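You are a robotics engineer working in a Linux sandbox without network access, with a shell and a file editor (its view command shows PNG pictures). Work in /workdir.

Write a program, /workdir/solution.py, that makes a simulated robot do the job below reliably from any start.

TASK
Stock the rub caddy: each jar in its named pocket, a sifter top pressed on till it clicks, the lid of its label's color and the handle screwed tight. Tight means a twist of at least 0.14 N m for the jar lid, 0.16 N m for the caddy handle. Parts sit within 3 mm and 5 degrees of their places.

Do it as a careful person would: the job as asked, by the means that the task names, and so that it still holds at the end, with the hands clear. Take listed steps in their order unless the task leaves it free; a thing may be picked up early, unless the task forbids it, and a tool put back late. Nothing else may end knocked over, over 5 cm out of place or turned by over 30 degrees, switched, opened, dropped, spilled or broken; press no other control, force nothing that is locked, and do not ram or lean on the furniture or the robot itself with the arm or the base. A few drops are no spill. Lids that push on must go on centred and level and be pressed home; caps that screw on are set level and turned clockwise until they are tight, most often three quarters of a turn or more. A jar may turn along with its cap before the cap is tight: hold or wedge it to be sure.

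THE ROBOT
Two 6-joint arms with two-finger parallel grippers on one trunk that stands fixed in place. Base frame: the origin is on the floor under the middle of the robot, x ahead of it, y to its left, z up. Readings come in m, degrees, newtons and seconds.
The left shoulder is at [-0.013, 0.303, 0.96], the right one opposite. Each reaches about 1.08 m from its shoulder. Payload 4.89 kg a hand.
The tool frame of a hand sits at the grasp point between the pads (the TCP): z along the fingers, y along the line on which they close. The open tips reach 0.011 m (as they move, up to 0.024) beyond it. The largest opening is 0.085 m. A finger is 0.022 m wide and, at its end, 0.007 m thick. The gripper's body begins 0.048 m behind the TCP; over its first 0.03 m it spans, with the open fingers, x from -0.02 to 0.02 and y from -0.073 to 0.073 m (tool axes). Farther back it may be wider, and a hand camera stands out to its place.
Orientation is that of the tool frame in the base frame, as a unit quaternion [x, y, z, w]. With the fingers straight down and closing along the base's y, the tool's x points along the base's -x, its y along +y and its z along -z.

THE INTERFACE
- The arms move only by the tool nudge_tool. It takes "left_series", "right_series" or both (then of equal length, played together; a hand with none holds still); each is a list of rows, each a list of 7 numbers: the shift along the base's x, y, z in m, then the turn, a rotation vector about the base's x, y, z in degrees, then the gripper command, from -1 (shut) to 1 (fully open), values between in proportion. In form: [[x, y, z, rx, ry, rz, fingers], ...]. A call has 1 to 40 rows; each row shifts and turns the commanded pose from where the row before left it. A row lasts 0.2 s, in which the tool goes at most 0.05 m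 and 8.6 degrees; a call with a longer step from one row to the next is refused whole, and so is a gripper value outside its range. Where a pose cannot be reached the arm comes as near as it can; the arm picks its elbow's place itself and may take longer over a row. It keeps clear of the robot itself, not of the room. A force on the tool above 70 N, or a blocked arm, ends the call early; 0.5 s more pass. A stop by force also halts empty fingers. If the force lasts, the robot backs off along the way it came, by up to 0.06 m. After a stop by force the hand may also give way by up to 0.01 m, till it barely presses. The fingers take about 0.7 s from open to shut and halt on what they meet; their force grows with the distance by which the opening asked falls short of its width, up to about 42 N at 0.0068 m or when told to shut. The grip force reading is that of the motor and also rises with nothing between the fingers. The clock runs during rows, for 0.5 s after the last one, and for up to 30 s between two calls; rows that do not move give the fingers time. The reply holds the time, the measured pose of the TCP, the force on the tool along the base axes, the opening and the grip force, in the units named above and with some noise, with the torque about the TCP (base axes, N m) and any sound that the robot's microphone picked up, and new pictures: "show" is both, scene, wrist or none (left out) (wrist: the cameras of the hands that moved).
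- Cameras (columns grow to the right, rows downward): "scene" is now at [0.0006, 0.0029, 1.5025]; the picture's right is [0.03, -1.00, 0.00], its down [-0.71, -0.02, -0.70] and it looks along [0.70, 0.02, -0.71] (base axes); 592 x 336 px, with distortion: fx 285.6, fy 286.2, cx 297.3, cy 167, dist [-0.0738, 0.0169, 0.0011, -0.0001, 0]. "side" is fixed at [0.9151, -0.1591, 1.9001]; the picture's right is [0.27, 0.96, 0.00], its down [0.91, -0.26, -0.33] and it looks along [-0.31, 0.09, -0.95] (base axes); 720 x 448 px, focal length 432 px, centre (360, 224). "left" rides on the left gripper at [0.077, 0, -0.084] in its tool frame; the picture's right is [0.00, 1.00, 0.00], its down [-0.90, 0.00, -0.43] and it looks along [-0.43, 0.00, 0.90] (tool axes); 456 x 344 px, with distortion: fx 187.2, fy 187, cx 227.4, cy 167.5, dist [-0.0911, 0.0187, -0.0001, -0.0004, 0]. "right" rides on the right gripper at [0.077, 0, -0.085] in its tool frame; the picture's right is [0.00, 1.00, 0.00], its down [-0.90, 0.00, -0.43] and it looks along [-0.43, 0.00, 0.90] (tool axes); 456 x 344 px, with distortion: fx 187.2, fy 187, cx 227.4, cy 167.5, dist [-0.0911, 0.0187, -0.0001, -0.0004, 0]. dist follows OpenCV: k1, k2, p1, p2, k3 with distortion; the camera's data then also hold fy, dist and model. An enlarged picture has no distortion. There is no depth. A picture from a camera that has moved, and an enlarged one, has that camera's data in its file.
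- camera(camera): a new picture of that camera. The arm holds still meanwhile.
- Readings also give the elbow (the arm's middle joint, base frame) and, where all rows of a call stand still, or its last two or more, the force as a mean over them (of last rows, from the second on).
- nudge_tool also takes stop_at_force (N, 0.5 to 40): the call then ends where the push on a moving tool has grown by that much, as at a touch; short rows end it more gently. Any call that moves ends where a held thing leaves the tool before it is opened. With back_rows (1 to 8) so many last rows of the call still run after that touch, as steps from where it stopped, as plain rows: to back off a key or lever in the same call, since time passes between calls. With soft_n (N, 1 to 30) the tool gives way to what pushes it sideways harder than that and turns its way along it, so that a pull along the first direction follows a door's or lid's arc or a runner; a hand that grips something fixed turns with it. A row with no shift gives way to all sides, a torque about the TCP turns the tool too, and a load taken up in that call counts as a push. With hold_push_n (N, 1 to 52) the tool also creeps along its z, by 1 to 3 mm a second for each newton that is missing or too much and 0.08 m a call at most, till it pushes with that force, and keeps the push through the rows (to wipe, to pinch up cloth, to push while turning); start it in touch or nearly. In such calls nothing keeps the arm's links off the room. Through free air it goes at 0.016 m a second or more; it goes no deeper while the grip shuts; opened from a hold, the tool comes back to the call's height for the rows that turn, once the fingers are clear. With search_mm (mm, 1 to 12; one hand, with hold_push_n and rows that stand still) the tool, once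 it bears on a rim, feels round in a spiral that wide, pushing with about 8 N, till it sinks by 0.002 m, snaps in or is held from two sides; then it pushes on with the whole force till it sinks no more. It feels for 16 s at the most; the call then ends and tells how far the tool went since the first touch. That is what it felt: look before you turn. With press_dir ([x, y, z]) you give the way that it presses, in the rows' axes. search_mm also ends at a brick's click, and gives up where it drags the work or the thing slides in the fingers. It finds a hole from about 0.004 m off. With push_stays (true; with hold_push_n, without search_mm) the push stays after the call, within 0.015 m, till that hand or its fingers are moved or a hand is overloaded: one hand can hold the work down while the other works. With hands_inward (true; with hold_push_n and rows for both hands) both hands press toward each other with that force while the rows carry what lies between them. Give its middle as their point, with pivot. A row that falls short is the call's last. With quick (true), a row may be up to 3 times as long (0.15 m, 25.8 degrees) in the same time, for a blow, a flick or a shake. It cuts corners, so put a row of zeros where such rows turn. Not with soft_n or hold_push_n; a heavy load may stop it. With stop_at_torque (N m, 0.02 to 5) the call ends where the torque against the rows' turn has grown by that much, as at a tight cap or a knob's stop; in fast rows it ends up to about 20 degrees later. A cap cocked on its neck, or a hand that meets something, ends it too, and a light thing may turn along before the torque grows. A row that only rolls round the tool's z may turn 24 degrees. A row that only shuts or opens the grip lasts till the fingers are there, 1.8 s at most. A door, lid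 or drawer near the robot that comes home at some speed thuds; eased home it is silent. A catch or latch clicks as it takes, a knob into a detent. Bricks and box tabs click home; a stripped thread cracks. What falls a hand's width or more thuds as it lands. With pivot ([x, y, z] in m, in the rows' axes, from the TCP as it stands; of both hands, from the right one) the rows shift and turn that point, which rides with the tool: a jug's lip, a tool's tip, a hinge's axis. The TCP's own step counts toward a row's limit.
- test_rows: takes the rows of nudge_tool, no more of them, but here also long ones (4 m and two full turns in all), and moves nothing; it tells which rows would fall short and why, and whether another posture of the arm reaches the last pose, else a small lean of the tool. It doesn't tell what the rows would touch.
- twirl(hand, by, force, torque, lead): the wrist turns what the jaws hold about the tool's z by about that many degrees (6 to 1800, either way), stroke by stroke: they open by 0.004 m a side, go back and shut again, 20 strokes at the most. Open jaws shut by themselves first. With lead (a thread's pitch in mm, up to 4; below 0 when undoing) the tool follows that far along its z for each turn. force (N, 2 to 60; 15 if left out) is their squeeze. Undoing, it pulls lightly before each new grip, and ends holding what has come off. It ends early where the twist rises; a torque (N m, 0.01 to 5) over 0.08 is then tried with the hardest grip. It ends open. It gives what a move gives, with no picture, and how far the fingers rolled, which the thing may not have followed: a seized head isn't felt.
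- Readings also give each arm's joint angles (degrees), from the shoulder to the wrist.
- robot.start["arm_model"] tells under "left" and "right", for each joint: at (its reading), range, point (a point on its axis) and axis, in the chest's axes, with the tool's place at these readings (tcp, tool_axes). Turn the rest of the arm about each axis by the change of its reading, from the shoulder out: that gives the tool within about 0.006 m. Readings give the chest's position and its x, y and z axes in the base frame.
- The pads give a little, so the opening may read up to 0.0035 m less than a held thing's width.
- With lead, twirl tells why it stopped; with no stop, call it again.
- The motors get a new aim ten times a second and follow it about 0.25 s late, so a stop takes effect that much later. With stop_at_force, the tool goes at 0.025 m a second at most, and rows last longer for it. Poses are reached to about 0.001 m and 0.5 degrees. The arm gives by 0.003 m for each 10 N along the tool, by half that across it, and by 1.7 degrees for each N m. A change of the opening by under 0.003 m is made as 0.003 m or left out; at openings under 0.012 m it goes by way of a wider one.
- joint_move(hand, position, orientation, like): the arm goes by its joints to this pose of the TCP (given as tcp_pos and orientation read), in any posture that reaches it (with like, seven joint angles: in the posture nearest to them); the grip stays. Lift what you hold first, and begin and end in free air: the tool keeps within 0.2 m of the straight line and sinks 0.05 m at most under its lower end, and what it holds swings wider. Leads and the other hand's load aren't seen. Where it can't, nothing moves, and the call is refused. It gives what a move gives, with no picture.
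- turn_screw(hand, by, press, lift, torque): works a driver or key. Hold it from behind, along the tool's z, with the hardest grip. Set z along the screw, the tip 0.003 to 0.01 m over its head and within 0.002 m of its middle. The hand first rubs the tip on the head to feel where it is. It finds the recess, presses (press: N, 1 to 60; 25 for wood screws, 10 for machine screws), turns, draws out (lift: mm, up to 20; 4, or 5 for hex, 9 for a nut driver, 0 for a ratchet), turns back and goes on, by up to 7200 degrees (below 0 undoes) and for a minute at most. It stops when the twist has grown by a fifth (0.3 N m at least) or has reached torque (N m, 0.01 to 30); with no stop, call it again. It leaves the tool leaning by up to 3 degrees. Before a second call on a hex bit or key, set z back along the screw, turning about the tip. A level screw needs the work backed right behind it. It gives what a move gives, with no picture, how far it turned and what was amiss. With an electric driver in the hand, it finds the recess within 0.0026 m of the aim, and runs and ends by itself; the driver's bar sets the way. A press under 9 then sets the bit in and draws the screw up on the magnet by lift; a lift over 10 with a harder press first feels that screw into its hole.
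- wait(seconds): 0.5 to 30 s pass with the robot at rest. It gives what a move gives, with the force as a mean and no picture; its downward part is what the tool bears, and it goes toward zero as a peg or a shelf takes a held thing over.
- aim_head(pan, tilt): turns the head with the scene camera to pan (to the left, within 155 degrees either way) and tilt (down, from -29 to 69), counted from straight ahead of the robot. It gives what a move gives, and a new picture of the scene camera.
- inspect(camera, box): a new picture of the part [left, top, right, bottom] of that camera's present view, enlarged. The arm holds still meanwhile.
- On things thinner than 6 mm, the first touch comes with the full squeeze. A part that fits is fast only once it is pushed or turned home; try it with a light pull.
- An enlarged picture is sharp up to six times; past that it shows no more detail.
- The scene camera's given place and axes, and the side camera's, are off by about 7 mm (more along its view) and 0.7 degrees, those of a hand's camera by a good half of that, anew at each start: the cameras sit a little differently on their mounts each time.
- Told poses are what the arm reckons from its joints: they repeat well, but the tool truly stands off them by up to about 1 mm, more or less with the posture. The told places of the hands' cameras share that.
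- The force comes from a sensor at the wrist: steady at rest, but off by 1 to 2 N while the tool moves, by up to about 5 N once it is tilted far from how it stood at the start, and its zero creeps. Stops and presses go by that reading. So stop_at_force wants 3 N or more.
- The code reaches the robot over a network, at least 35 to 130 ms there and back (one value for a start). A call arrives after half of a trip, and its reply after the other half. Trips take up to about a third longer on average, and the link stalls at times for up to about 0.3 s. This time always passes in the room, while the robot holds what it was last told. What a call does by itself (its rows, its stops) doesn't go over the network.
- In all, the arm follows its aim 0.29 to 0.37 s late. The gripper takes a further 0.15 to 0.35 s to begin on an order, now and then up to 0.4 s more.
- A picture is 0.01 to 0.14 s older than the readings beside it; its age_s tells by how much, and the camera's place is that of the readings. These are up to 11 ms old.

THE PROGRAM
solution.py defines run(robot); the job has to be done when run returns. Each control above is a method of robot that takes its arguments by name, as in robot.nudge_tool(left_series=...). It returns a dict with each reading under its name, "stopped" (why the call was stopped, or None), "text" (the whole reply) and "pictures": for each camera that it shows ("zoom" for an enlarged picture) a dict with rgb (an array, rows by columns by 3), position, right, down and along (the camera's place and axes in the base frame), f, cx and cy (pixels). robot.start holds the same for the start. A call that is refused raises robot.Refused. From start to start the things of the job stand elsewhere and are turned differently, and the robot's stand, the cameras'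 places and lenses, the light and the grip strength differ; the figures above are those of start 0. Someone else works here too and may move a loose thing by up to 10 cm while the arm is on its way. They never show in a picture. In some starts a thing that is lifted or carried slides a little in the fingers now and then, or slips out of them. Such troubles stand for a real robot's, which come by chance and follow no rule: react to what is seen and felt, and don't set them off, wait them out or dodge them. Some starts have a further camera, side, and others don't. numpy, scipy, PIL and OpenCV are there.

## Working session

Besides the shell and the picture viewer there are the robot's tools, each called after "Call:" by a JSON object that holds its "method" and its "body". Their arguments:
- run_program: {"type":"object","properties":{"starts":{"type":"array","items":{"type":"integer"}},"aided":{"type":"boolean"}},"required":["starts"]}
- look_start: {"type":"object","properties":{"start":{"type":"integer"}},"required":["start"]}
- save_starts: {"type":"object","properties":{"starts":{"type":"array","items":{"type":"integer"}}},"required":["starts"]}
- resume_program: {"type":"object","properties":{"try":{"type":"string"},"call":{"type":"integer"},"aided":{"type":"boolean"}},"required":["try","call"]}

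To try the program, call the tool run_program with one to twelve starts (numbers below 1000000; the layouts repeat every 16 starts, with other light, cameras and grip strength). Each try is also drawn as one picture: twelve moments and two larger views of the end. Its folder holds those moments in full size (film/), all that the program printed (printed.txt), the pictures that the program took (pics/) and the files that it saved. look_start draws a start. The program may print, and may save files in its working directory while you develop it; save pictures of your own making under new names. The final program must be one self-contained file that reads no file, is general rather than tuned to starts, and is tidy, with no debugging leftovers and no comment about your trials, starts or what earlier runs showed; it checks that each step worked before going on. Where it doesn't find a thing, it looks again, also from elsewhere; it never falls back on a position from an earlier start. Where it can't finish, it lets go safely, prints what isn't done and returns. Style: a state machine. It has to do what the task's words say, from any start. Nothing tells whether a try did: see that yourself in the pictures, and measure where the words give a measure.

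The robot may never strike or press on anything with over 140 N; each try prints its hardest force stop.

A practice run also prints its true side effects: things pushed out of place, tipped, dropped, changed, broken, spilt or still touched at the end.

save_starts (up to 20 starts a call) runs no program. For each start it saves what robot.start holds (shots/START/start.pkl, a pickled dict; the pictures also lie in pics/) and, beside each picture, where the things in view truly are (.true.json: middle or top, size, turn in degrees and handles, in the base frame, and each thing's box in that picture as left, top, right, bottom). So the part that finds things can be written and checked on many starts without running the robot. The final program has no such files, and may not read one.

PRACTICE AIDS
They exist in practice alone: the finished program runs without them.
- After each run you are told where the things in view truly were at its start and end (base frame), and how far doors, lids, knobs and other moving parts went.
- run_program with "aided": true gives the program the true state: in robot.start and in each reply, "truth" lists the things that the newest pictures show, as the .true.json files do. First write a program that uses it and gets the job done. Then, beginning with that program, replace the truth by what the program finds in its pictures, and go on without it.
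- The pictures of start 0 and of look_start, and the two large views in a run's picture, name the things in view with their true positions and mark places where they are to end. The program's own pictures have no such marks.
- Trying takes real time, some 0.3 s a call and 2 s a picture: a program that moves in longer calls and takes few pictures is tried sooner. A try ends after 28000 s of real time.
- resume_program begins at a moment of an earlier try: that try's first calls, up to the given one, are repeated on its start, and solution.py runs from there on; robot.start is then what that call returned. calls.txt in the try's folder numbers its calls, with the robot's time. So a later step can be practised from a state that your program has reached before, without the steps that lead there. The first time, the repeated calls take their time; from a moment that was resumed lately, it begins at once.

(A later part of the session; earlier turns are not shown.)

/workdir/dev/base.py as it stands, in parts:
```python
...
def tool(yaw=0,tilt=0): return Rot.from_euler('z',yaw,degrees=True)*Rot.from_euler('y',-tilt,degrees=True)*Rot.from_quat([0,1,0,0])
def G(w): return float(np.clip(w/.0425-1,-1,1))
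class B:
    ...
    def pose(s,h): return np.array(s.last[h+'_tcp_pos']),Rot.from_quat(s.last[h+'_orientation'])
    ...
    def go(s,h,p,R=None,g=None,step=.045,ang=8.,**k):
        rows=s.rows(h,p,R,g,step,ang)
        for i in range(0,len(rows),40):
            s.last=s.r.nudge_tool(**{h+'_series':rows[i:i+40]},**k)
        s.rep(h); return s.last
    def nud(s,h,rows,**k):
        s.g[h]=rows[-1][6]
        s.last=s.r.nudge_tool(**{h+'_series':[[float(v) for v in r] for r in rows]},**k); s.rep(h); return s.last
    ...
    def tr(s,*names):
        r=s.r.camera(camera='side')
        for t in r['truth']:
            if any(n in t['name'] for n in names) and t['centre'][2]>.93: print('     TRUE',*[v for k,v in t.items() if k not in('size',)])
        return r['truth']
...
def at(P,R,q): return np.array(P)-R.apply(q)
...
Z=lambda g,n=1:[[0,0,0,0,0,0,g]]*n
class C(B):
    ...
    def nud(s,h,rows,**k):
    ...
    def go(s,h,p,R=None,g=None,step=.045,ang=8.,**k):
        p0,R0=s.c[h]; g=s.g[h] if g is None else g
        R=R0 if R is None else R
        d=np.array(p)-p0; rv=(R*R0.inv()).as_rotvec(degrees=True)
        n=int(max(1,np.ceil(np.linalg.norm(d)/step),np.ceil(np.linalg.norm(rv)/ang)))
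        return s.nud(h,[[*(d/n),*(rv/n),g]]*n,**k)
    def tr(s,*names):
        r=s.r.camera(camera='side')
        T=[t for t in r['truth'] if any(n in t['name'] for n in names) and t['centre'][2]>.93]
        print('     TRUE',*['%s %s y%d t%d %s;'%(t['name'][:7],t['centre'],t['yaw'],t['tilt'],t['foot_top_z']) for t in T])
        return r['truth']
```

View /workdir/view/m.png

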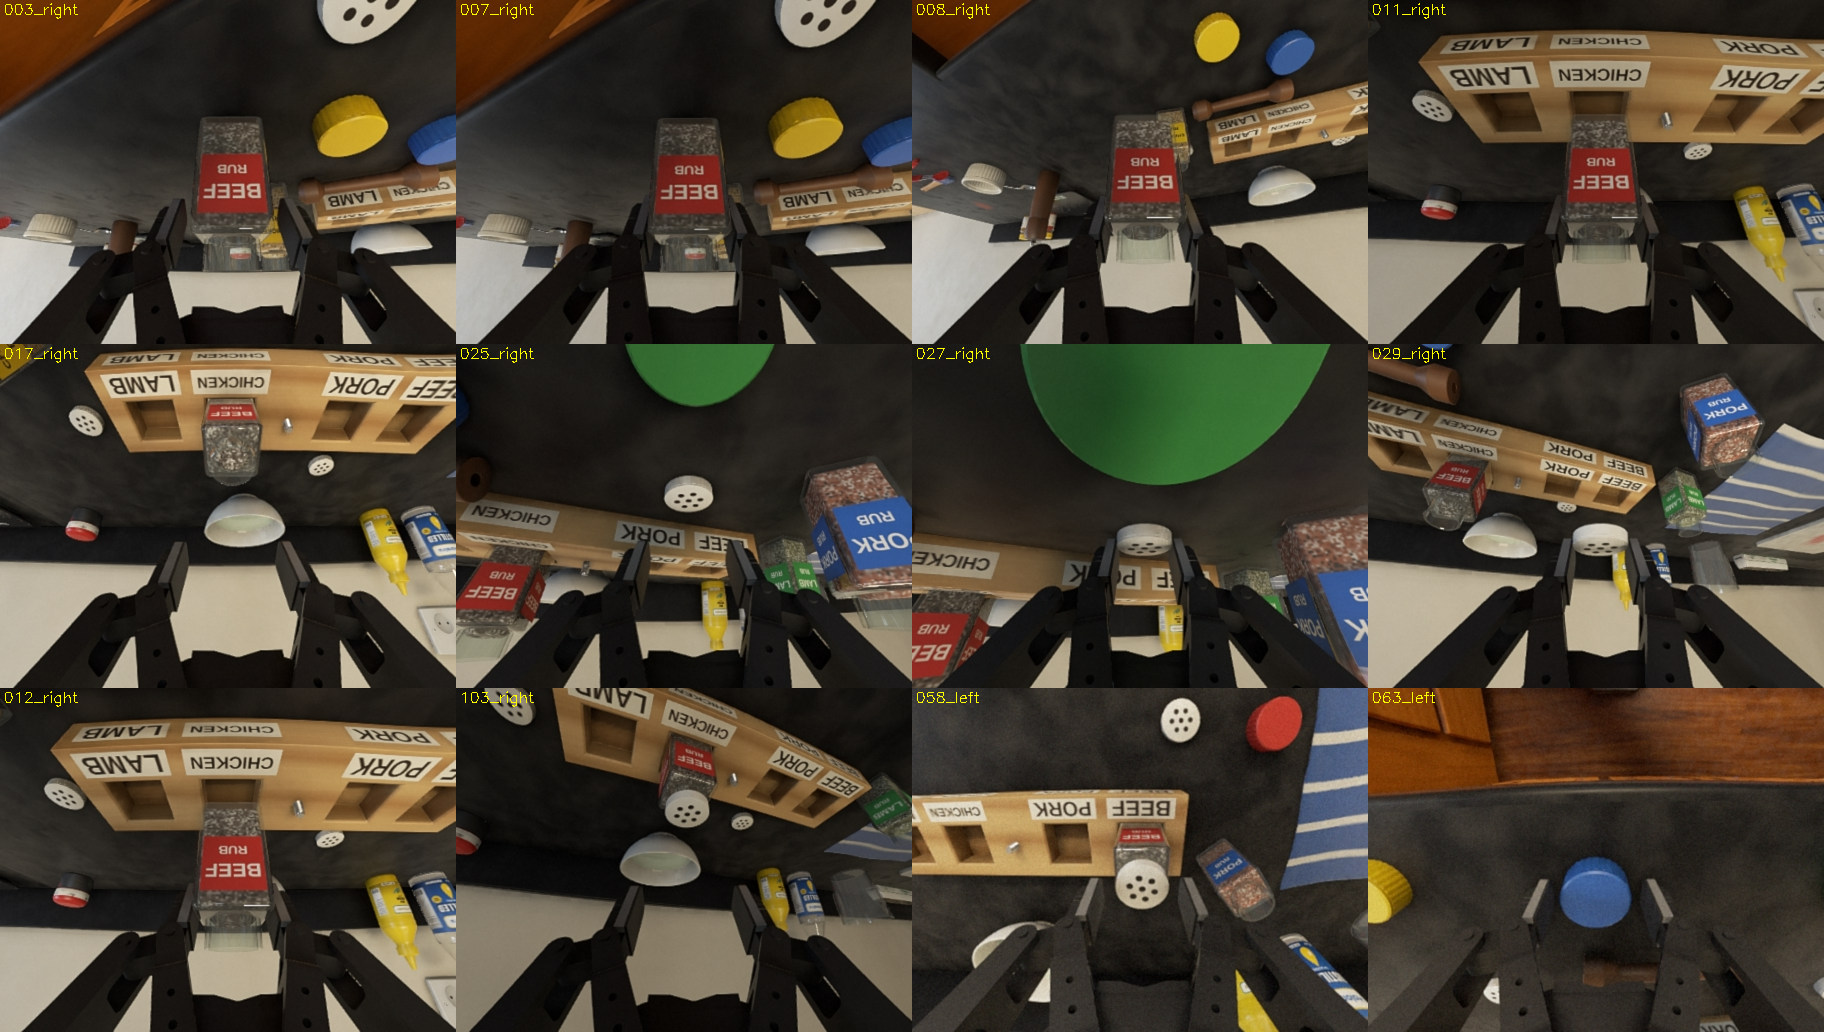

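```bash
cd /workdir && tail -5 runs/010_start0/calls.txt | cut -c1-200; grep -n "" runs/010_start0/calls.txt | sed -n '108,116p' | cut -c1-160
cat > dev/e1.py <<'E'
def hook(b,h,P,y,TH,q,depth,al=10,lim=6):
    d=np.array([np.cos(np.radians(y)),np.sin(np.radians(y)),0]); up=np.array([0,0,1e-3]); R=tool(y,TH); Ra=tool(y,TH+al)
    b.q=True
    b.go(h,at(P-.003*d+8*up,Ra,q),Ra)
    way=[(P-.003*d+3*up,Ra),(P-.003*d+1*up,Ra),(P-.001*d+1*up,Ra),(P+.001*d+.8*up,Ra),(P+.001*d+.6*up,Ra),(P+.001*d-.5*up,tool(y,TH+al/2)),(P+.0005*d-2*up,R),(P-3*up,R)]
    rows=[]; p0,R0=b.c[h]
    for w,Rw in way:
        p=at(w,Rw,q); rows.append([*(p-p0),*(Rw*R0.inv()).as_rotvec(degrees=True),-1]); p0,R0=p,Rw
    b.q=False
    b.nud(h,rows+Z(-1,2))
    b.nud(h,[[0,0,-.0015,0,0,0,-1]]*depth,stop_at_force=lim)
def run(robot):
    b=C(robot,-1); h='right'; TH=35; y=20; R=tool(y,TH)
    T=b.tr('beef','lid'); get=lambda T,n:[t for t in T if n in t['name'] and t['centre'][2]>.95][0]
    L=get(T,'lid'); q=R.inv().apply(np.array([L['centre'][0],L['centre'][1],L['foot_top_z'][0]])-b.pose(h)[0]); print(q)
    J=np.array([.9012,-.1570,1.021]); e=np.array([np.cos(np.radians(y)),np.sin(np.radians(y)),0]); n=np.array([-e[1],e[0],0])
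    for d in [(0,0),(2,0),(-1.5,0),(0,1.2),(0,-1.2),(1,2),(1,-2),(0,0)]:
        print('OFF',d)
        P=J+d[0]/1e3*e+d[1]/1e3*n
        hook(b,h,P,y,TH,q,10,al=8); b.tr('lid','beef')
        if d==(0,0) and 'k' in dir(): break
        k=1
        b.q=True; b.nud(h,[[0,0,.009,0,0,0,-1]]*2); b.q=False
    def tq():
        l=b.last; r=b.pose(h)[0]-J; F=np.array(l[h+'_ft_force']); print('      Taxis %.3f'%(l[h+'_wrist_torque'][2]+np.cross(r,F)[2]))
    b.nud(h,Z(-1,3),hold_push_n=4,press_dir=[0,0,-1]); b.tr('lid','beef')
    for s in range(6):
        piv=J-b.c[h][0]; piv[2]=0
        k=int((y+40)/8)
        print('STROKE',s,k)
        for m in([k] if s<4 else [1]*k):
            b.nud(h,[[0,0,0,0,0,-8,-1]]*m+Z(-1,2),pivot=[float(v) for v in (J-b.c[h][0])*[1,1,0]],hold_push_n=4,press_dir=[0,0,-1]); y-=8*m
            tq()
            if s>=4: b.tr('lid','beef','rub caddy')
            if s>=4 and abs(b.last[h+'_wrist_torque'][2])>1.0: return
        b.tr('lid','beef')
        b.nud(h,Z(G(.053)))
        k=int((70-y)/8)
        b.nud(h,[[0,0,0,0,0,8,G(.053)]]*k,pivot=[float(v) for v in (J-b.c[h][0])*[1,1,0]]); y+=8*k; tq()
        b.nud(h,Z(-1)); tq()
E
cat dev/base.py dev/e1.py > solution.py
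```

```text
122 157.3 s nudge_tool
123 158.2 s nudge_tool
124 160.2 s nudge_tool
125 160.2 s camera
126 161.2 s nudge_tool
108:108 144.1 s nudge_tool
109:109 144.1 s camera
110:110 145.1 s nudge_tool
111:111 146.0 s nudge_tool
112:112 148.1 s nudge_tool
113:113 148.2 s camera
114:114 149.1 s nudge_tool
115:115 150.1 s nudge_tool
116:116 152.1 s nudge_tool
```

Call:
{"method": "resume_program", "body": {"try": "010_start0", "call": 126, "aided": true}}

```text
start 0: the program ran to its end; ended at 308 s after 122 calls; force stops 0; side effects: rub sifter1 is still touched; picture: runs/011_start0/film.png
truly, at the start (base frame, m): rub caddy middle [0.891, -0.1, 0.935], turned -90.0 degrees; beef rub jar middle [0.691, -0.34, 0.958], turned 68.0 degrees; pork rub jar middle [0.74, 0.071, 0.958], turned 132.0 degrees; chicken rub jar middle [0.814, -0.336, 0.958], turned -101.0 degrees; lamb rub jar middle [0.857, 0.134, 0.958], turned -3.0 degrees; sifter top middle [0.994, -0.015, 0.914], turned 171.0 degrees; jar lid middle [0.669, -0.133, 0.92], turned 100.0 degrees; sifter top middle [0.791, -0.026, 0.914], turned -120.0 degrees; jar lid middle [0.752, -0.174, 0.92], turned -14.0 degrees; sifter top middle [0.912, -0.333, 0.914], turned -77.0 degrees; jar lid middle [0.705, -0.257, 0.92], turned -147.0 degrees; sifter top middle [0.624, -0.256, 0.915], turned -4.0 degrees; jar lid middle [0.696, -0.06, 0.92], turned -70.0 degrees; caddy handle middle [0.803, -0.232, 0.925], turned 88.0 degrees
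truly, at the end (base frame, m): rub caddy middle [0.884, -0.098, 0.935], turned -92.0 degrees; beef rub jar middle [0.892, -0.155, 0.971], turned 88.0 degrees; pork rub jar middle [0.74, 0.071, 0.958], turned 132.0 degrees; chicken rub jar middle [0.814, -0.336, 0.958], turned -101.0 degrees; lamb rub jar middle [0.857, 0.134, 0.958], turned -3.0 degrees; sifter top middle [0.994, -0.015, 0.914], turned 171.0 degrees; jar lid middle [1.012, -0.105, 0.92], turned -86.0 degrees; sifter top middle [0.894, -0.155, 1.018], turned -122.0 degrees; jar lid middle [0.752, -0.174, 0.92], turned -14.0 degrees; sifter top middle [0.912, -0.333, 0.914], turned -77.0 degrees; jar lid middle [0.705, -0.257, 0.92], turned -147.0 degrees; sifter top middle [0.624, -0.256, 0.915], turned -4.0 degrees; jar lid middle [0.696, -0.06, 0.92], turned -70.0 degrees; caddy handle middle [0.803, -0.232, 0.925], turned 88.0 degrees; bowl of soapy water middle [1.11, -0.13, 0.944], turned 0.0 degrees; corner drawer middle [0.856, -0.375, 0.758], slid to 0.0 (shut 0.0, open 0.425)
truly, parts that move: cutlery drawer slides from 0 (shut) to 425 (open) mm: 0 at the start, 0 to 0 on the way, 0 at the end; corner drawer slides from 0 (shut) to 425 (open) mm: 0 at the start, 0 to 0 on the way, 0 at the end
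07 w 0.0 stopped in row 3 (
      Taxis 0.073
     TRUE rub cad [0.884, -0.098, 0.935] y-92 t0 [0.91, 0.96]; beef ru [0.889, -0.156, 0.971] y88 t1 [0.922, 1.02];
290.6 [ 0.8889 -0.1672  1.047 ] err [-4.5 -7.9 -1.7] [-0.1 -0.9 35.5] F [-0.5, 2.4, 6.1] Tz 0.04 w 0.0
      Taxis 0.005
     TRUE rub cad [0.884, -0.098, 0.935] y-92 t0 [0.91, 0.96]; beef ru [0.89, -0.156, 0.971] y88 t0 [0.922, 1.019];
292.1 [ 0.8887 -0.1667  1.0471] err [-4.5 -8.5  0.1] [ 0.  -0.5 35.6] F [-0.1, 1.1, 3.2] Tz 0.04 w 0.0
      Taxis 0.025
     TRUE rub cad [0.884, -0.098, 0.935] y-92 t0 [0.91, 0.96]; beef ru [0.89, -0.156, 0.971] y88 t0 [0.922, 1.019];
293.5 [ 0.8884 -0.1659  1.0473] err [-4.7 -8.8  0.2] [-0.6 -0.4 35.7] F [-0.6, 0.3, 2.6] Tz -0.01 w 0.0
      Taxis -0.019
     TRUE rub cad [0.884, -0.098, 0.935] y-92 t0 [0.91, 0.96]; beef ru [0.89, -0.156, 0.971] y88 t0 [0.922, 1.019];
294.9 [ 0.8883 -0.1646  1.0475] err [-4.8 -8.7  0.2] [-0.6 -0.6 35.5] F [-0.7, -0.4, 2.3] Tz -0.07 w 0.0
      Taxis -0.070
     TRUE rub cad [0.884, -0.098, 0.935] y-92 t0 [0.91, 0.96]; beef ru [0.891, -0.155, 0.971] y88 t0 [0.922, 1.019];
296.3 [ 0.8884 -0.1635  1.0473] err [-5.  -8.7 -0.2] [-0.5 -0.4 35.4] F [-0.3, -1.1, 3.8] Tz -0.07 w 0.0
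      Taxis -0.058
     TRUE rub cad [0.884, -0.098, 0.935] y-92 t0 [0.91, 0.96]; beef ru [0.89, -0.155, 0.971] y88 t0 [0.922, 1.019];
297.8 [ 0.8885 -0.1626  1.0474] err [-5.2 -8.9  0.1] [-0.8 -0.5 35.5] F [-1.4, -1.2, 4.3] Tz -0.08 w 0.0
      Taxis -0.073
     TRUE rub cad [0.884, -0.098, 0.935] y-92 t0 [0.91, 0.96]; beef ru [0.891, -0.155, 0.971] y88 t0 [0.922, 1.019];
299.2 [ 0.8894 -0.1616  1.0475] err [-4.9 -8.9  0.1] [-0.7 -0.4 35.5] F [-2.3, -1.0, 4.1] Tz -0.08 w 0.0
      Taxis -0.079
     TRUE rub cad [0.884, -0.098, 0.935] y-92 t0 [0.91, 0.96]; beef ru [0.891, -0.155, 0.971] y88 t0 [0.922, 1.019];
300.6 [ 0.8901 -0.1607  1.0475] err [-4.8 -8.9  0. ] [-0.6 -0.2 35.6] F [-2.8, 0.3, 3.7] Tz -0.08 w 0.0
      Taxis -0.094
     TRUE rub cad [0.884, -0.098, 0.935] y-92 t0 [0.91, 0.96]; beef ru [0.891, -0.155, 0.971] y88 t1 [0.922, 1.019];
     TRUE beef ru [0.891, -0.155, 0.971] y88 t1 [0.922, 1.019];
302.9 [ 0.8901 -0.1611  1.0472] err [-4.8 -9.3 -0.3] [-0.5 -0.1 35.5] F [-0.7, 0.8, -0.4] Tz -0.08 w 0.0529
306.2 [ 0.893  -0.1729  1.0458] err [-4.7 -8.6 -1.7] [ 0.3 -0.9 35.3] F [1.3, -0.3, -0.1] Tz 0.16 w 0.0529
      Taxis 0.183
308.2 [ 0.89   -0.1745  1.0481] err [ -7.7 -10.2   0.6] [ 0.5 -0.7 35.5] F [-1.5, -2.8, 7.4] Tz 0.14 w 0.0
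      Taxis 0.145
```

```bash
cd /workdir && cat runs/011_start0/printed.txt | cut -c1-200 | head -78
```

```text
     TRUE beef ru [0.901, -0.157, 0.97] y91 t0 [0.922, 1.019]; jar lid [0.9, -0.159, 1.039] y98 t1 [1.029, 1.05];
[ 0.01073092 -0.00050646  0.0294756 ]
OFF (0, 0)
165.0 [ 0.8933 -0.1593  1.0483] err [-0.1  0.   0. ] [-0.1 -0.2 -0. ] F [0.3, 0.7, -0.4] Tz -0.04 w 0.0435
167.7 [ 0.8934 -0.1589  1.0392] err [0.  0.4 5.9] [-0.2 -0.3 -0. ] F [0.3, 1.4, 1.1] Tz -0.08 w 0.0435 stopped in row 10 
     TRUE beef ru [0.902, -0.157, 0.971] y91 t0 [0.922, 1.019]; jar lid [0.902, -0.157, 1.019] y98 t0 [1.009, 1.029];
OFF (2, 0)
172.8 [ 0.8963 -0.1589  1.0481] err [ 1.  -0.3 -0.2] [ 0.1 -0.8 -0.1] F [2.3, 1.4, -1.5] Tz -0.07 w 0.0435
175.3 [ 0.8951 -0.1591  1.0401] err [-0.2 -0.5  6.8] [ 0.1 -0.8 -0.1] F [0.0, 1.0, 0.7] Tz -0.09 w 0.0435 stopped in row 10 
     TRUE beef ru [0.901, -0.157, 0.972] y90 t3 [0.922, 1.021]; jar lid [0.903, -0.156, 1.02] y98 t3 [1.009, 1.031];
OFF (-1.5, 0)
180.3 [ 0.8932 -0.1594  1.0482] err [ 1.2  0.4 -0.1] [-0.1 -0.6  0.1] F [2.4, 1.9, -1.0] Tz -0.08 w 0.0435
182.7 [ 0.892  -0.1598  1.04  ] err [0.  0.  6.7] [-0.1 -0.6  0.1] F [0.3, 1.5, 0.8] Tz -0.12 w 0.0435 stopped in row 10 
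     TRUE beef ru [0.898, -0.158, 0.972] y89 t3 [0.922, 1.021]; jar lid [0.9, -0.157, 1.02] y98 t3 [1.009, 1.031];
OFF (0, 1.2)
187.7 [ 0.894  -0.1581  1.0482] err [ 1.   0.1 -0.1] [-0.1 -0.4  0.1] F [1.2, 2.0, -2.2] Tz -0.1 w 0.0435
189.8 [ 0.8933 -0.1579  1.0425] err [0.3 0.3 9.2] [-0.3 -0.4  0.2] F [0.7, 0.9, -1.9] Tz -0.02 w 0.0435 stopped in row 8 (
     TRUE beef ru [0.896, -0.157, 0.974] y89 t7 [0.923, 1.026]; jar lid [0.901, -0.156, 1.023] y97 t7 [1.01, 1.035];
OFF (0, -1.2)
194.7 [ 0.8937 -0.1602  1.0502] err [-0.1  0.2  1.9] [-0.2 -0.1  0.1] F [0.6, 1.5, 2.3] Tz -0.07 w 0.0435
196.2 [ 0.8939 -0.1602  1.05  ] err [ 0.1  0.2 16.7] [ 0.  -0.4  0. ] F [0.6, 1.4, 1.2] Tz -0.11 w 0.0435 stopped in row 4 (
     TRUE beef ru [0.891, -0.158, 0.971] y89 t1 [0.922, 1.019]; jar lid [0.902, -0.158, 1.03] y97 t6 [1.018, 1.043];
OFF (1, 2)
201.1 [ 0.8939 -0.157   1.0502] err [0.2 0.1 1.9] [-0.4 -0.3  0. ] F [1.1, 0.9, 2.6] Tz -0.03 w 0.0435
202.6 [ 0.8945 -0.1572  1.0498] err [ 0.8 -0.1 16.5] [-0.3 -0.2  0.2] F [1.0, 1.1, 0.9] Tz -0.05 w 0.0435 stopped in row 5 (
     TRUE beef ru [0.891, -0.159, 0.971] y88 t0 [0.922, 1.019]; jar lid [0.902, -0.155, 1.03] y97 t7 [1.017, 1.043];
OFF (1, -2)
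207.5 [ 0.8955 -0.1609  1.0501] err [ 0.5 -0.1  1.8] [-0.1 -0.5  0.1] F [1.4, 2.1, 3.7] Tz -0.13 w 0.0435
209.1 [ 0.896  -0.161   1.0499] err [ 1.  -0.2 16.6] [ 0.2 -0.7  0.1] F [0.7, 1.4, 1.4] Tz -0.1 w 0.0435 stopped in row 5 (
     TRUE beef ru [0.891, -0.158, 0.971] y89 t0 [0.922, 1.019]; jar lid [0.904, -0.158, 1.03] y97 t6 [1.018, 1.043];
OFF (0, 0)
214.1 [ 0.894  -0.159   1.0499] err [0.6 0.3 1.6] [-0.  -0.1  0. ] F [0.8, 1.7, 3.0] Tz -0.09 w 0.0435
215.6 [ 0.894  -0.159   1.0499] err [ 0.6  0.3 16.6] [0.1 0.  0.1] F [0.2, 1.3, 1.1] Tz -0.12 w 0.0435 stopped in row 5 (
     TRUE beef ru [0.891, -0.159, 0.971] y89 t0 [0.922, 1.019]; jar lid [0.902, -0.157, 1.03] y97 t7 [1.017, 1.042];
217.0 [ 0.8936 -0.159   1.0499] err [0.2 0.3 0. ] [ 0.1 -0.2  0.1] F [1.2, 1.2, 5.1] Tz -0.1 w 0.0435
     TRUE beef ru [0.89, -0.159, 0.971] y89 t1 [0.922, 1.019]; jar lid [0.901, -0.157, 1.03] y97 t7 [1.017, 1.042];
STROKE 0 7
219.7 [ 0.8955 -0.1539  1.0539] err [ 0.6 -2.1  4. ] [-0.4 -0.3  0.1] F [-1.0, -4.2, 5.9] Tz 0.13 w 0.0435
      Taxis 0.157
     TRUE beef ru [0.888, -0.153, 0.973] y88 t8 [0.921, 1.026]; jar lid [0.902, -0.159, 1.034] y41 t7 [1.021, 1.046];
221.9 [ 0.8954 -0.1539  1.0539] err [ 0.5 -2.1  0. ] [-0.5 -0.2  0.1] F [-2.0, 0.1, 0.2] Tz 0.05 w 0.0532
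225.3 [ 0.8978 -0.1647  1.0506] err [ 0.1 -0.4 -3.3] [ 0.3 -0.3  0.1] F [1.0, 0.5, 0.0] Tz 0.1 w 0.0532
      Taxis 0.106
227.3 [ 0.8977 -0.1645  1.0507] err [ 0.  -0.2 -3.2] [ 0.2 -0.4  0.2] F [1.3, 1.0, -0.3] Tz 0.11 w 0.0
      Taxis 0.116
STROKE 1 13
231.0 [ 0.8944 -0.1519  1.0478] err [-0.5 -0.1 -6.1] [-0.1 -0.3 -0. ] F [-1.3, -1.2, 4.9] Tz 0.05 w 0.0
      Taxis 0.065
     TRUE beef ru [0.891, -0.156, 0.971] y88 t1 [0.922, 1.02];
233.3 [ 0.8942 -0.1518  1.0478] err [-0.7  0.   0. ] [-0.2 -0.3 -0.2] F [-1.4, -0.3, 0.7] Tz 0.04 w 0.0529
236.6 [ 0.8971 -0.1649  1.0444] err [-0.6 -0.6 -3.4] [ 0.2 -0.4  0.2] F [1.0, 1.0, -0.7] Tz 0.09 w 0.0529
      Taxis 0.094
238.4 [ 0.8969 -0.1642  1.0494] err [-0.8  0.1  1.6] [ 0.3 -0.2  0. ] F [-1.7, 2.5, 7.7] Tz 0.13 w 0.0
      Taxis 0.107
STROKE 2 13
242.1 [ 0.8941 -0.1529  1.0476] err [-0.8 -1.1 -0.2] [-0.2  0.1  0.1] F [-1.6, -0.9, 4.8] Tz 0.05 w 0.0
      Taxis 0.063
     TRUE beef ru [0.907, -0.162, 0.97] y90 t0 [0.922, 1.019];
244.3 [ 0.8941 -0.1527  1.0476] err [-0.8 -0.9  0. ] [-0.2  0.2 -0. ] F [-1.9, -0.1, 0.2] Tz 0.05 w 0.0536
247.7 [ 0.8971 -0.1651  1.0449] err [-0.6 -0.8 -2.7] [-0.  -0.4 -0.1] F [0.9, 0.7, -0.1] Tz 0.08 w 0.0536
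      Taxis 0.084
249.4 [ 0.8976 -0.1662  1.05  ] err [-0.1 -1.9  2.4] [ 0.3 -0.8  0.1] F [3.4, -1.5, 7.0] Tz 0.07 w 0.0
      Taxis 0.107
STROKE 3 13
250.9 [ 0.8958 -0.1636  1.0482] err [  0.9 -11.8   0.6] [-0.3 -0.  81.5] F [1.3, 1.6, -1.1] Tz -0.01 w 0.0 stopped in row 5 (
      Taxis -0.010
     TRUE beef ru [0.895, -0.156, 0.97] y89 t0 [0.922, 1.019];
252.8 [ 0.8954 -0.164   1.05  ] err [  0.5 -12.2   1.8] [-0.4 -0.2 82.2] F [0.5, 1.2, -0.4] Tz -0.01 w 0.0532
255.1 [ 0.8929 -0.1713  1.0508] err [-4.8 -7.   2.6] [ 0.1 -0.7 33.9] F [1.1, 0.5, -0.2] Tz 0.15 w 0.0532 right hand out of reach, approached as far as the arm can: row 8 (row 8: joint 3 at its end (1
      Taxis 0.162
256.6 [ 0.8931 -0.1713  1.0499] err [-4.6 -7.   1.7] [ 0.1 -0.7 33.9] F [1.2, 0.3, -0.4] Tz 0.15 w 0.0
      Taxis 0.165
STROKE 4 13
258.0 [ 0.8922 -0.1706  1.0471] err [-4.5 -6.8 -1.1] [ 0.2 -0.6 33.9] F [1.5, 1.1, 5.3] Tz 0.16 w 0.0
      Taxis 0.170
     TRUE rub cad [0.888, -0.098, 0.935] y-91 t0 [0.91, 0.96]; beef ru [0.895, -0.156, 0.971] y89 t0 [0.922, 1.019];
259.4 [ 0.8915 -0.1708  1.0471] err [-4.3 -7.7  0. ] [ 0.2 -0.8 34.1] F [1.7, 0.8, 3.8] Tz 0.16 w 0.0
      Taxis 0.176
```

```bash
cd /workdir && python - <<'E'
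s=open('dev/e1.py').read()
s=s[:s.index('def run')]+'''def run(robot):
    b=C(robot,-1); h='right'; TH=35; y=20; R=tool(y,TH)
    q=np.array([ 0.01073,-0.0005,0.0294])
    J=np.array([.9012,-.1570,1.021])
    hook(b,h,J,y,TH,q,10,al=8); b.tr('lid','beef')
    def tq():
        l=b.last; r=b.pose(h)[0]-J; F=np.array(l[h+'_ft_force']); print('      y',y,'Taxis %.3f'%(l[h+'_wrist_torque'][2]+np.cross(r,F)[2]),l[h+'_wrist_torque'])
    b.nud(h,Z(-1,3),hold_push_n=4,press_dir=[0,0,-1]); b.tr('lid','beef')
    for s in range(8):
        k=int((y+30)/8)
        print('STROKE',s,k)
        for m in([k] if s<5 else [1]*k):
            b.nud(h,[[0,0,-.00007,0,0,-8,-1]]*m+Z(-1,2),pivot=[float(v) for v in (J-b.c[h][0])*[1,1,0]]); y-=8*m
            tq()
            if s>=5: b.tr('lid','beef','rub caddy')
            if s>=5 and abs(b.last[h+'_wrist_torque'][2])>1.0: return
        b.tr('lid','beef')
        b.nud(h,Z(G(.053)));tq()
        k=int((56-y)/8)
        b.nud(h,[[0,0,0,0,0,8,G(.053)]]*k,pivot=[float(v) for v in (J-b.c[h][0])*[1,1,0]]); y+=8*k; tq()
        b.nud(h,Z(-1)); tq()
'''
open('dev/e1.py','w').write(s)
E
cat dev/base.py dev/e1.py > solution.py
```

```text
(no output)
```

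Call:
{"method": "resume_program", "body": {"try": "010_start0", "call": 126, "aided": true}}

```text
start 0: the program ran to its end; ended at 278 s after 103 calls; force stops 0; side effects: suds bowl was pushed out of place; rub lid beef is still touched; picture: runs/012_start0/film.png
truly, at the start (base frame, m): rub caddy middle [0.891, -0.1, 0.935], turned -90.0 degrees; beef rub jar middle [0.691, -0.34, 0.958], turned 68.0 degrees; pork rub jar middle [0.74, 0.071, 0.958], turned 132.0 degrees; chicken rub jar middle [0.814, -0.336, 0.958], turned -101.0 degrees; lamb rub jar middle [0.857, 0.134, 0.958], turned -3.0 degrees; sifter top middle [0.994, -0.015, 0.914], turned 171.0 degrees; jar lid middle [0.669, -0.133, 0.92], turned 100.0 degrees; sifter top middle [0.791, -0.026, 0.914], turned -120.0 degrees; jar lid middle [0.752, -0.174, 0.92], turned -14.0 degrees; sifter top middle [0.912, -0.333, 0.914], turned -77.0 degrees; jar lid middle [0.705, -0.257, 0.92], turned -147.0 degrees; sifter top middle [0.624, -0.256, 0.915], turned -4.0 degrees; jar lid middle [0.696, -0.06, 0.92], turned -70.0 degrees; caddy handle middle [0.803, -0.232, 0.925], turned 88.0 degrees
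truly, at the end (base frame, m): rub caddy middle [0.951, -0.193, 0.935], turned 136.0 degrees; beef rub jar middle [0.904, -0.157, 0.971], turned -46.0 degrees; pork rub jar middle [0.74, 0.071, 0.958], turned 132.0 degrees; chicken rub jar middle [0.814, -0.336, 0.958], turned -101.0 degrees; lamb rub jar middle [0.857, 0.134, 0.958], turned -3.0 degrees; sifter top middle [1.037, -0.364, 0.914], turned -110.0 degrees; jar lid middle [0.903, -0.156, 1.015], turned -128.0 degrees; jar lid middle [0.718, -0.17, 0.92], turned -5.0 degrees; sifter top middle [0.912, -0.333, 0.914], turned -77.0 degrees; jar lid middle [0.705, -0.257, 0.92], turned -147.0 degrees; sifter top middle [0.624, -0.256, 0.915], turned -4.0 degrees; jar lid middle [0.696, -0.06, 0.92], turned -70.0 degrees; caddy handle middle [0.759, -0.213, 0.924], turned -173.0 degrees; bowl of soapy water middle [1.145, -0.346, 0.944], turned 63.0 degrees; corner drawer middle [0.856, -0.375, 0.758], slid to 0.0 (shut 0.0, open 0.425); cutlery drawer middle [0.856, 0.05, 0.758], slid to 0.0 (shut 0.0, open 0.425)
truly, parts that move: cutlery drawer slides from 0 (shut) to 425 (open) mm: 0 at the start, 0 to 0 on the way, 0 at the end; corner drawer slides from 0 (shut) to 425 (open) mm: 0 at the start, 0 to 0 on the way, 0 at the end
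 -0.1575  1.0304] err [ 0.6  0.7 -3.8] [-0.1 -0.2  1.3] F [-0.8, 1.9, 2.5] Tz 0.66 w 0.0435
      y 12 Taxis 0.646 [-0.14, -0.07, 0.66]
     TRUE rub cad [0.963, -0.153, 0.935] y175 t0 [0.91, 0.96]; beef ru [0.905, -0.155, 0.971] y-7 t0 [0.922, 1.019]; jar lid [0.905, -0.155, 1.015] y-90 t0 [1.005, 1.025];
265.4 [ 0.8932 -0.156   1.0302] err [ 0.1  1.1 -4. ] [-0.3 -0.2  1.8] F [-0.7, 1.6, 3.3] Tz 0.91 w 0.0435
      y 4 Taxis 0.898 [-0.1, -0.11, 0.91]
     TRUE rub cad [0.963, -0.16, 0.935] y168 t0 [0.91, 0.96]; beef ru [0.905, -0.155, 0.971] y-15 t0 [0.922, 1.019]; jar lid [0.905, -0.155, 1.015] y-98 t0 [1.005, 1.025];
266.8 [ 0.8933 -0.155   1.0301] err [ 0.1  0.9 -4. ] [-0.2 -0.3  1.6] F [-0.6, 1.4, 2.5] Tz 0.75 w 0.0435
      y -4 Taxis 0.740 [-0.09, -0.15, 0.75]
     TRUE rub cad [0.962, -0.169, 0.935] y160 t0 [0.91, 0.96]; beef ru [0.905, -0.156, 0.971] y-23 t0 [0.922, 1.019]; jar lid [0.905, -0.156, 1.015] y-106 t0 [1.005, 1.025];
268.2 [ 0.8936 -0.1538  1.0301] err [ 0.2  1.  -3.9] [-0.3 -0.3  1.7] F [-0.1, 2.7, 4.0] Tz 0.78 w 0.0435
      y -12 Taxis 0.760 [-0.07, -0.15, 0.78]
     TRUE rub cad [0.96, -0.177, 0.935] y152 t0 [0.91, 0.96]; beef ru [0.905, -0.156, 0.971] y-31 t0 [0.922, 1.019]; jar lid [0.905, -0.156, 1.015] y-114 t0 [1.005, 1.025];
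269.6 [ 0.8945 -0.1533  1.0302] err [ 0.7  0.5 -3.7] [-0.4 -0.2  1.1] F [-0.7, 0.2, 3.9] Tz 0.71 w 0.0435
      y -20 Taxis 0.711 [-0.03, -0.13, 0.71]
     TRUE rub cad [0.956, -0.187, 0.935] y143 t0 [0.91, 0.96]; beef ru [0.906, -0.157, 0.97] y-39 t0 [0.922, 1.019]; jar lid [0.905, -0.157, 1.015] y-122 t0 [1.005, 1.025];
271.0 [ 0.8945 -0.1521  1.0302] err [ 0.2  0.7 -3.7] [-0.4 -0.2  1.5] F [-1.4, -0.8, 4.0] Tz 0.78 w 0.0435
      y -28 Taxis 0.792 [0.0, -0.19, 0.78]
     TRUE rub cad [0.951, -0.193, 0.935] y136 t0 [0.91, 0.96]; beef ru [0.905, -0.158, 0.97] y-47 t0 [0.922, 1.019]; jar lid [0.905, -0.158, 1.015] y-130 t0 [1.005, 1.025];
     TRUE beef ru [0.905, -0.158, 0.97] y-47 t0 [0.922, 1.019]; jar lid [0.905, -0.158, 1.015] y-130 t0 [1.005, 1.025];
273.4 [ 0.8944 -0.1522  1.0301] err [ 0.1  0.6 -3.8] [-0.4 -0.2  1.8] F [-1.6, 0.0, 0.1] Tz 0.01 w 0.0532
      y -28 Taxis 0.018 [-0.01, -0.18, 0.01]
276.2 [ 0.8964 -0.1624  1.029 ] err [ 0.6  0.7 -4.9] [-0.1 -0.4  0.1] F [0.2, 2.1, -0.6] Tz -0.06 w 0.0532
      y 52 Taxis -0.069 [-0.17, -0.05, -0.06]
278.4 [ 0.8966 -0.1628  1.0297] err [ 0.8  0.3 -4.2] [-0.1 -0.6  0. ] F [2.4, 0.6, -0.3] Tz -0.04 w 0.0444
      y 52 Taxis -0.029 [-0.07, -0.18, -0.04]
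```

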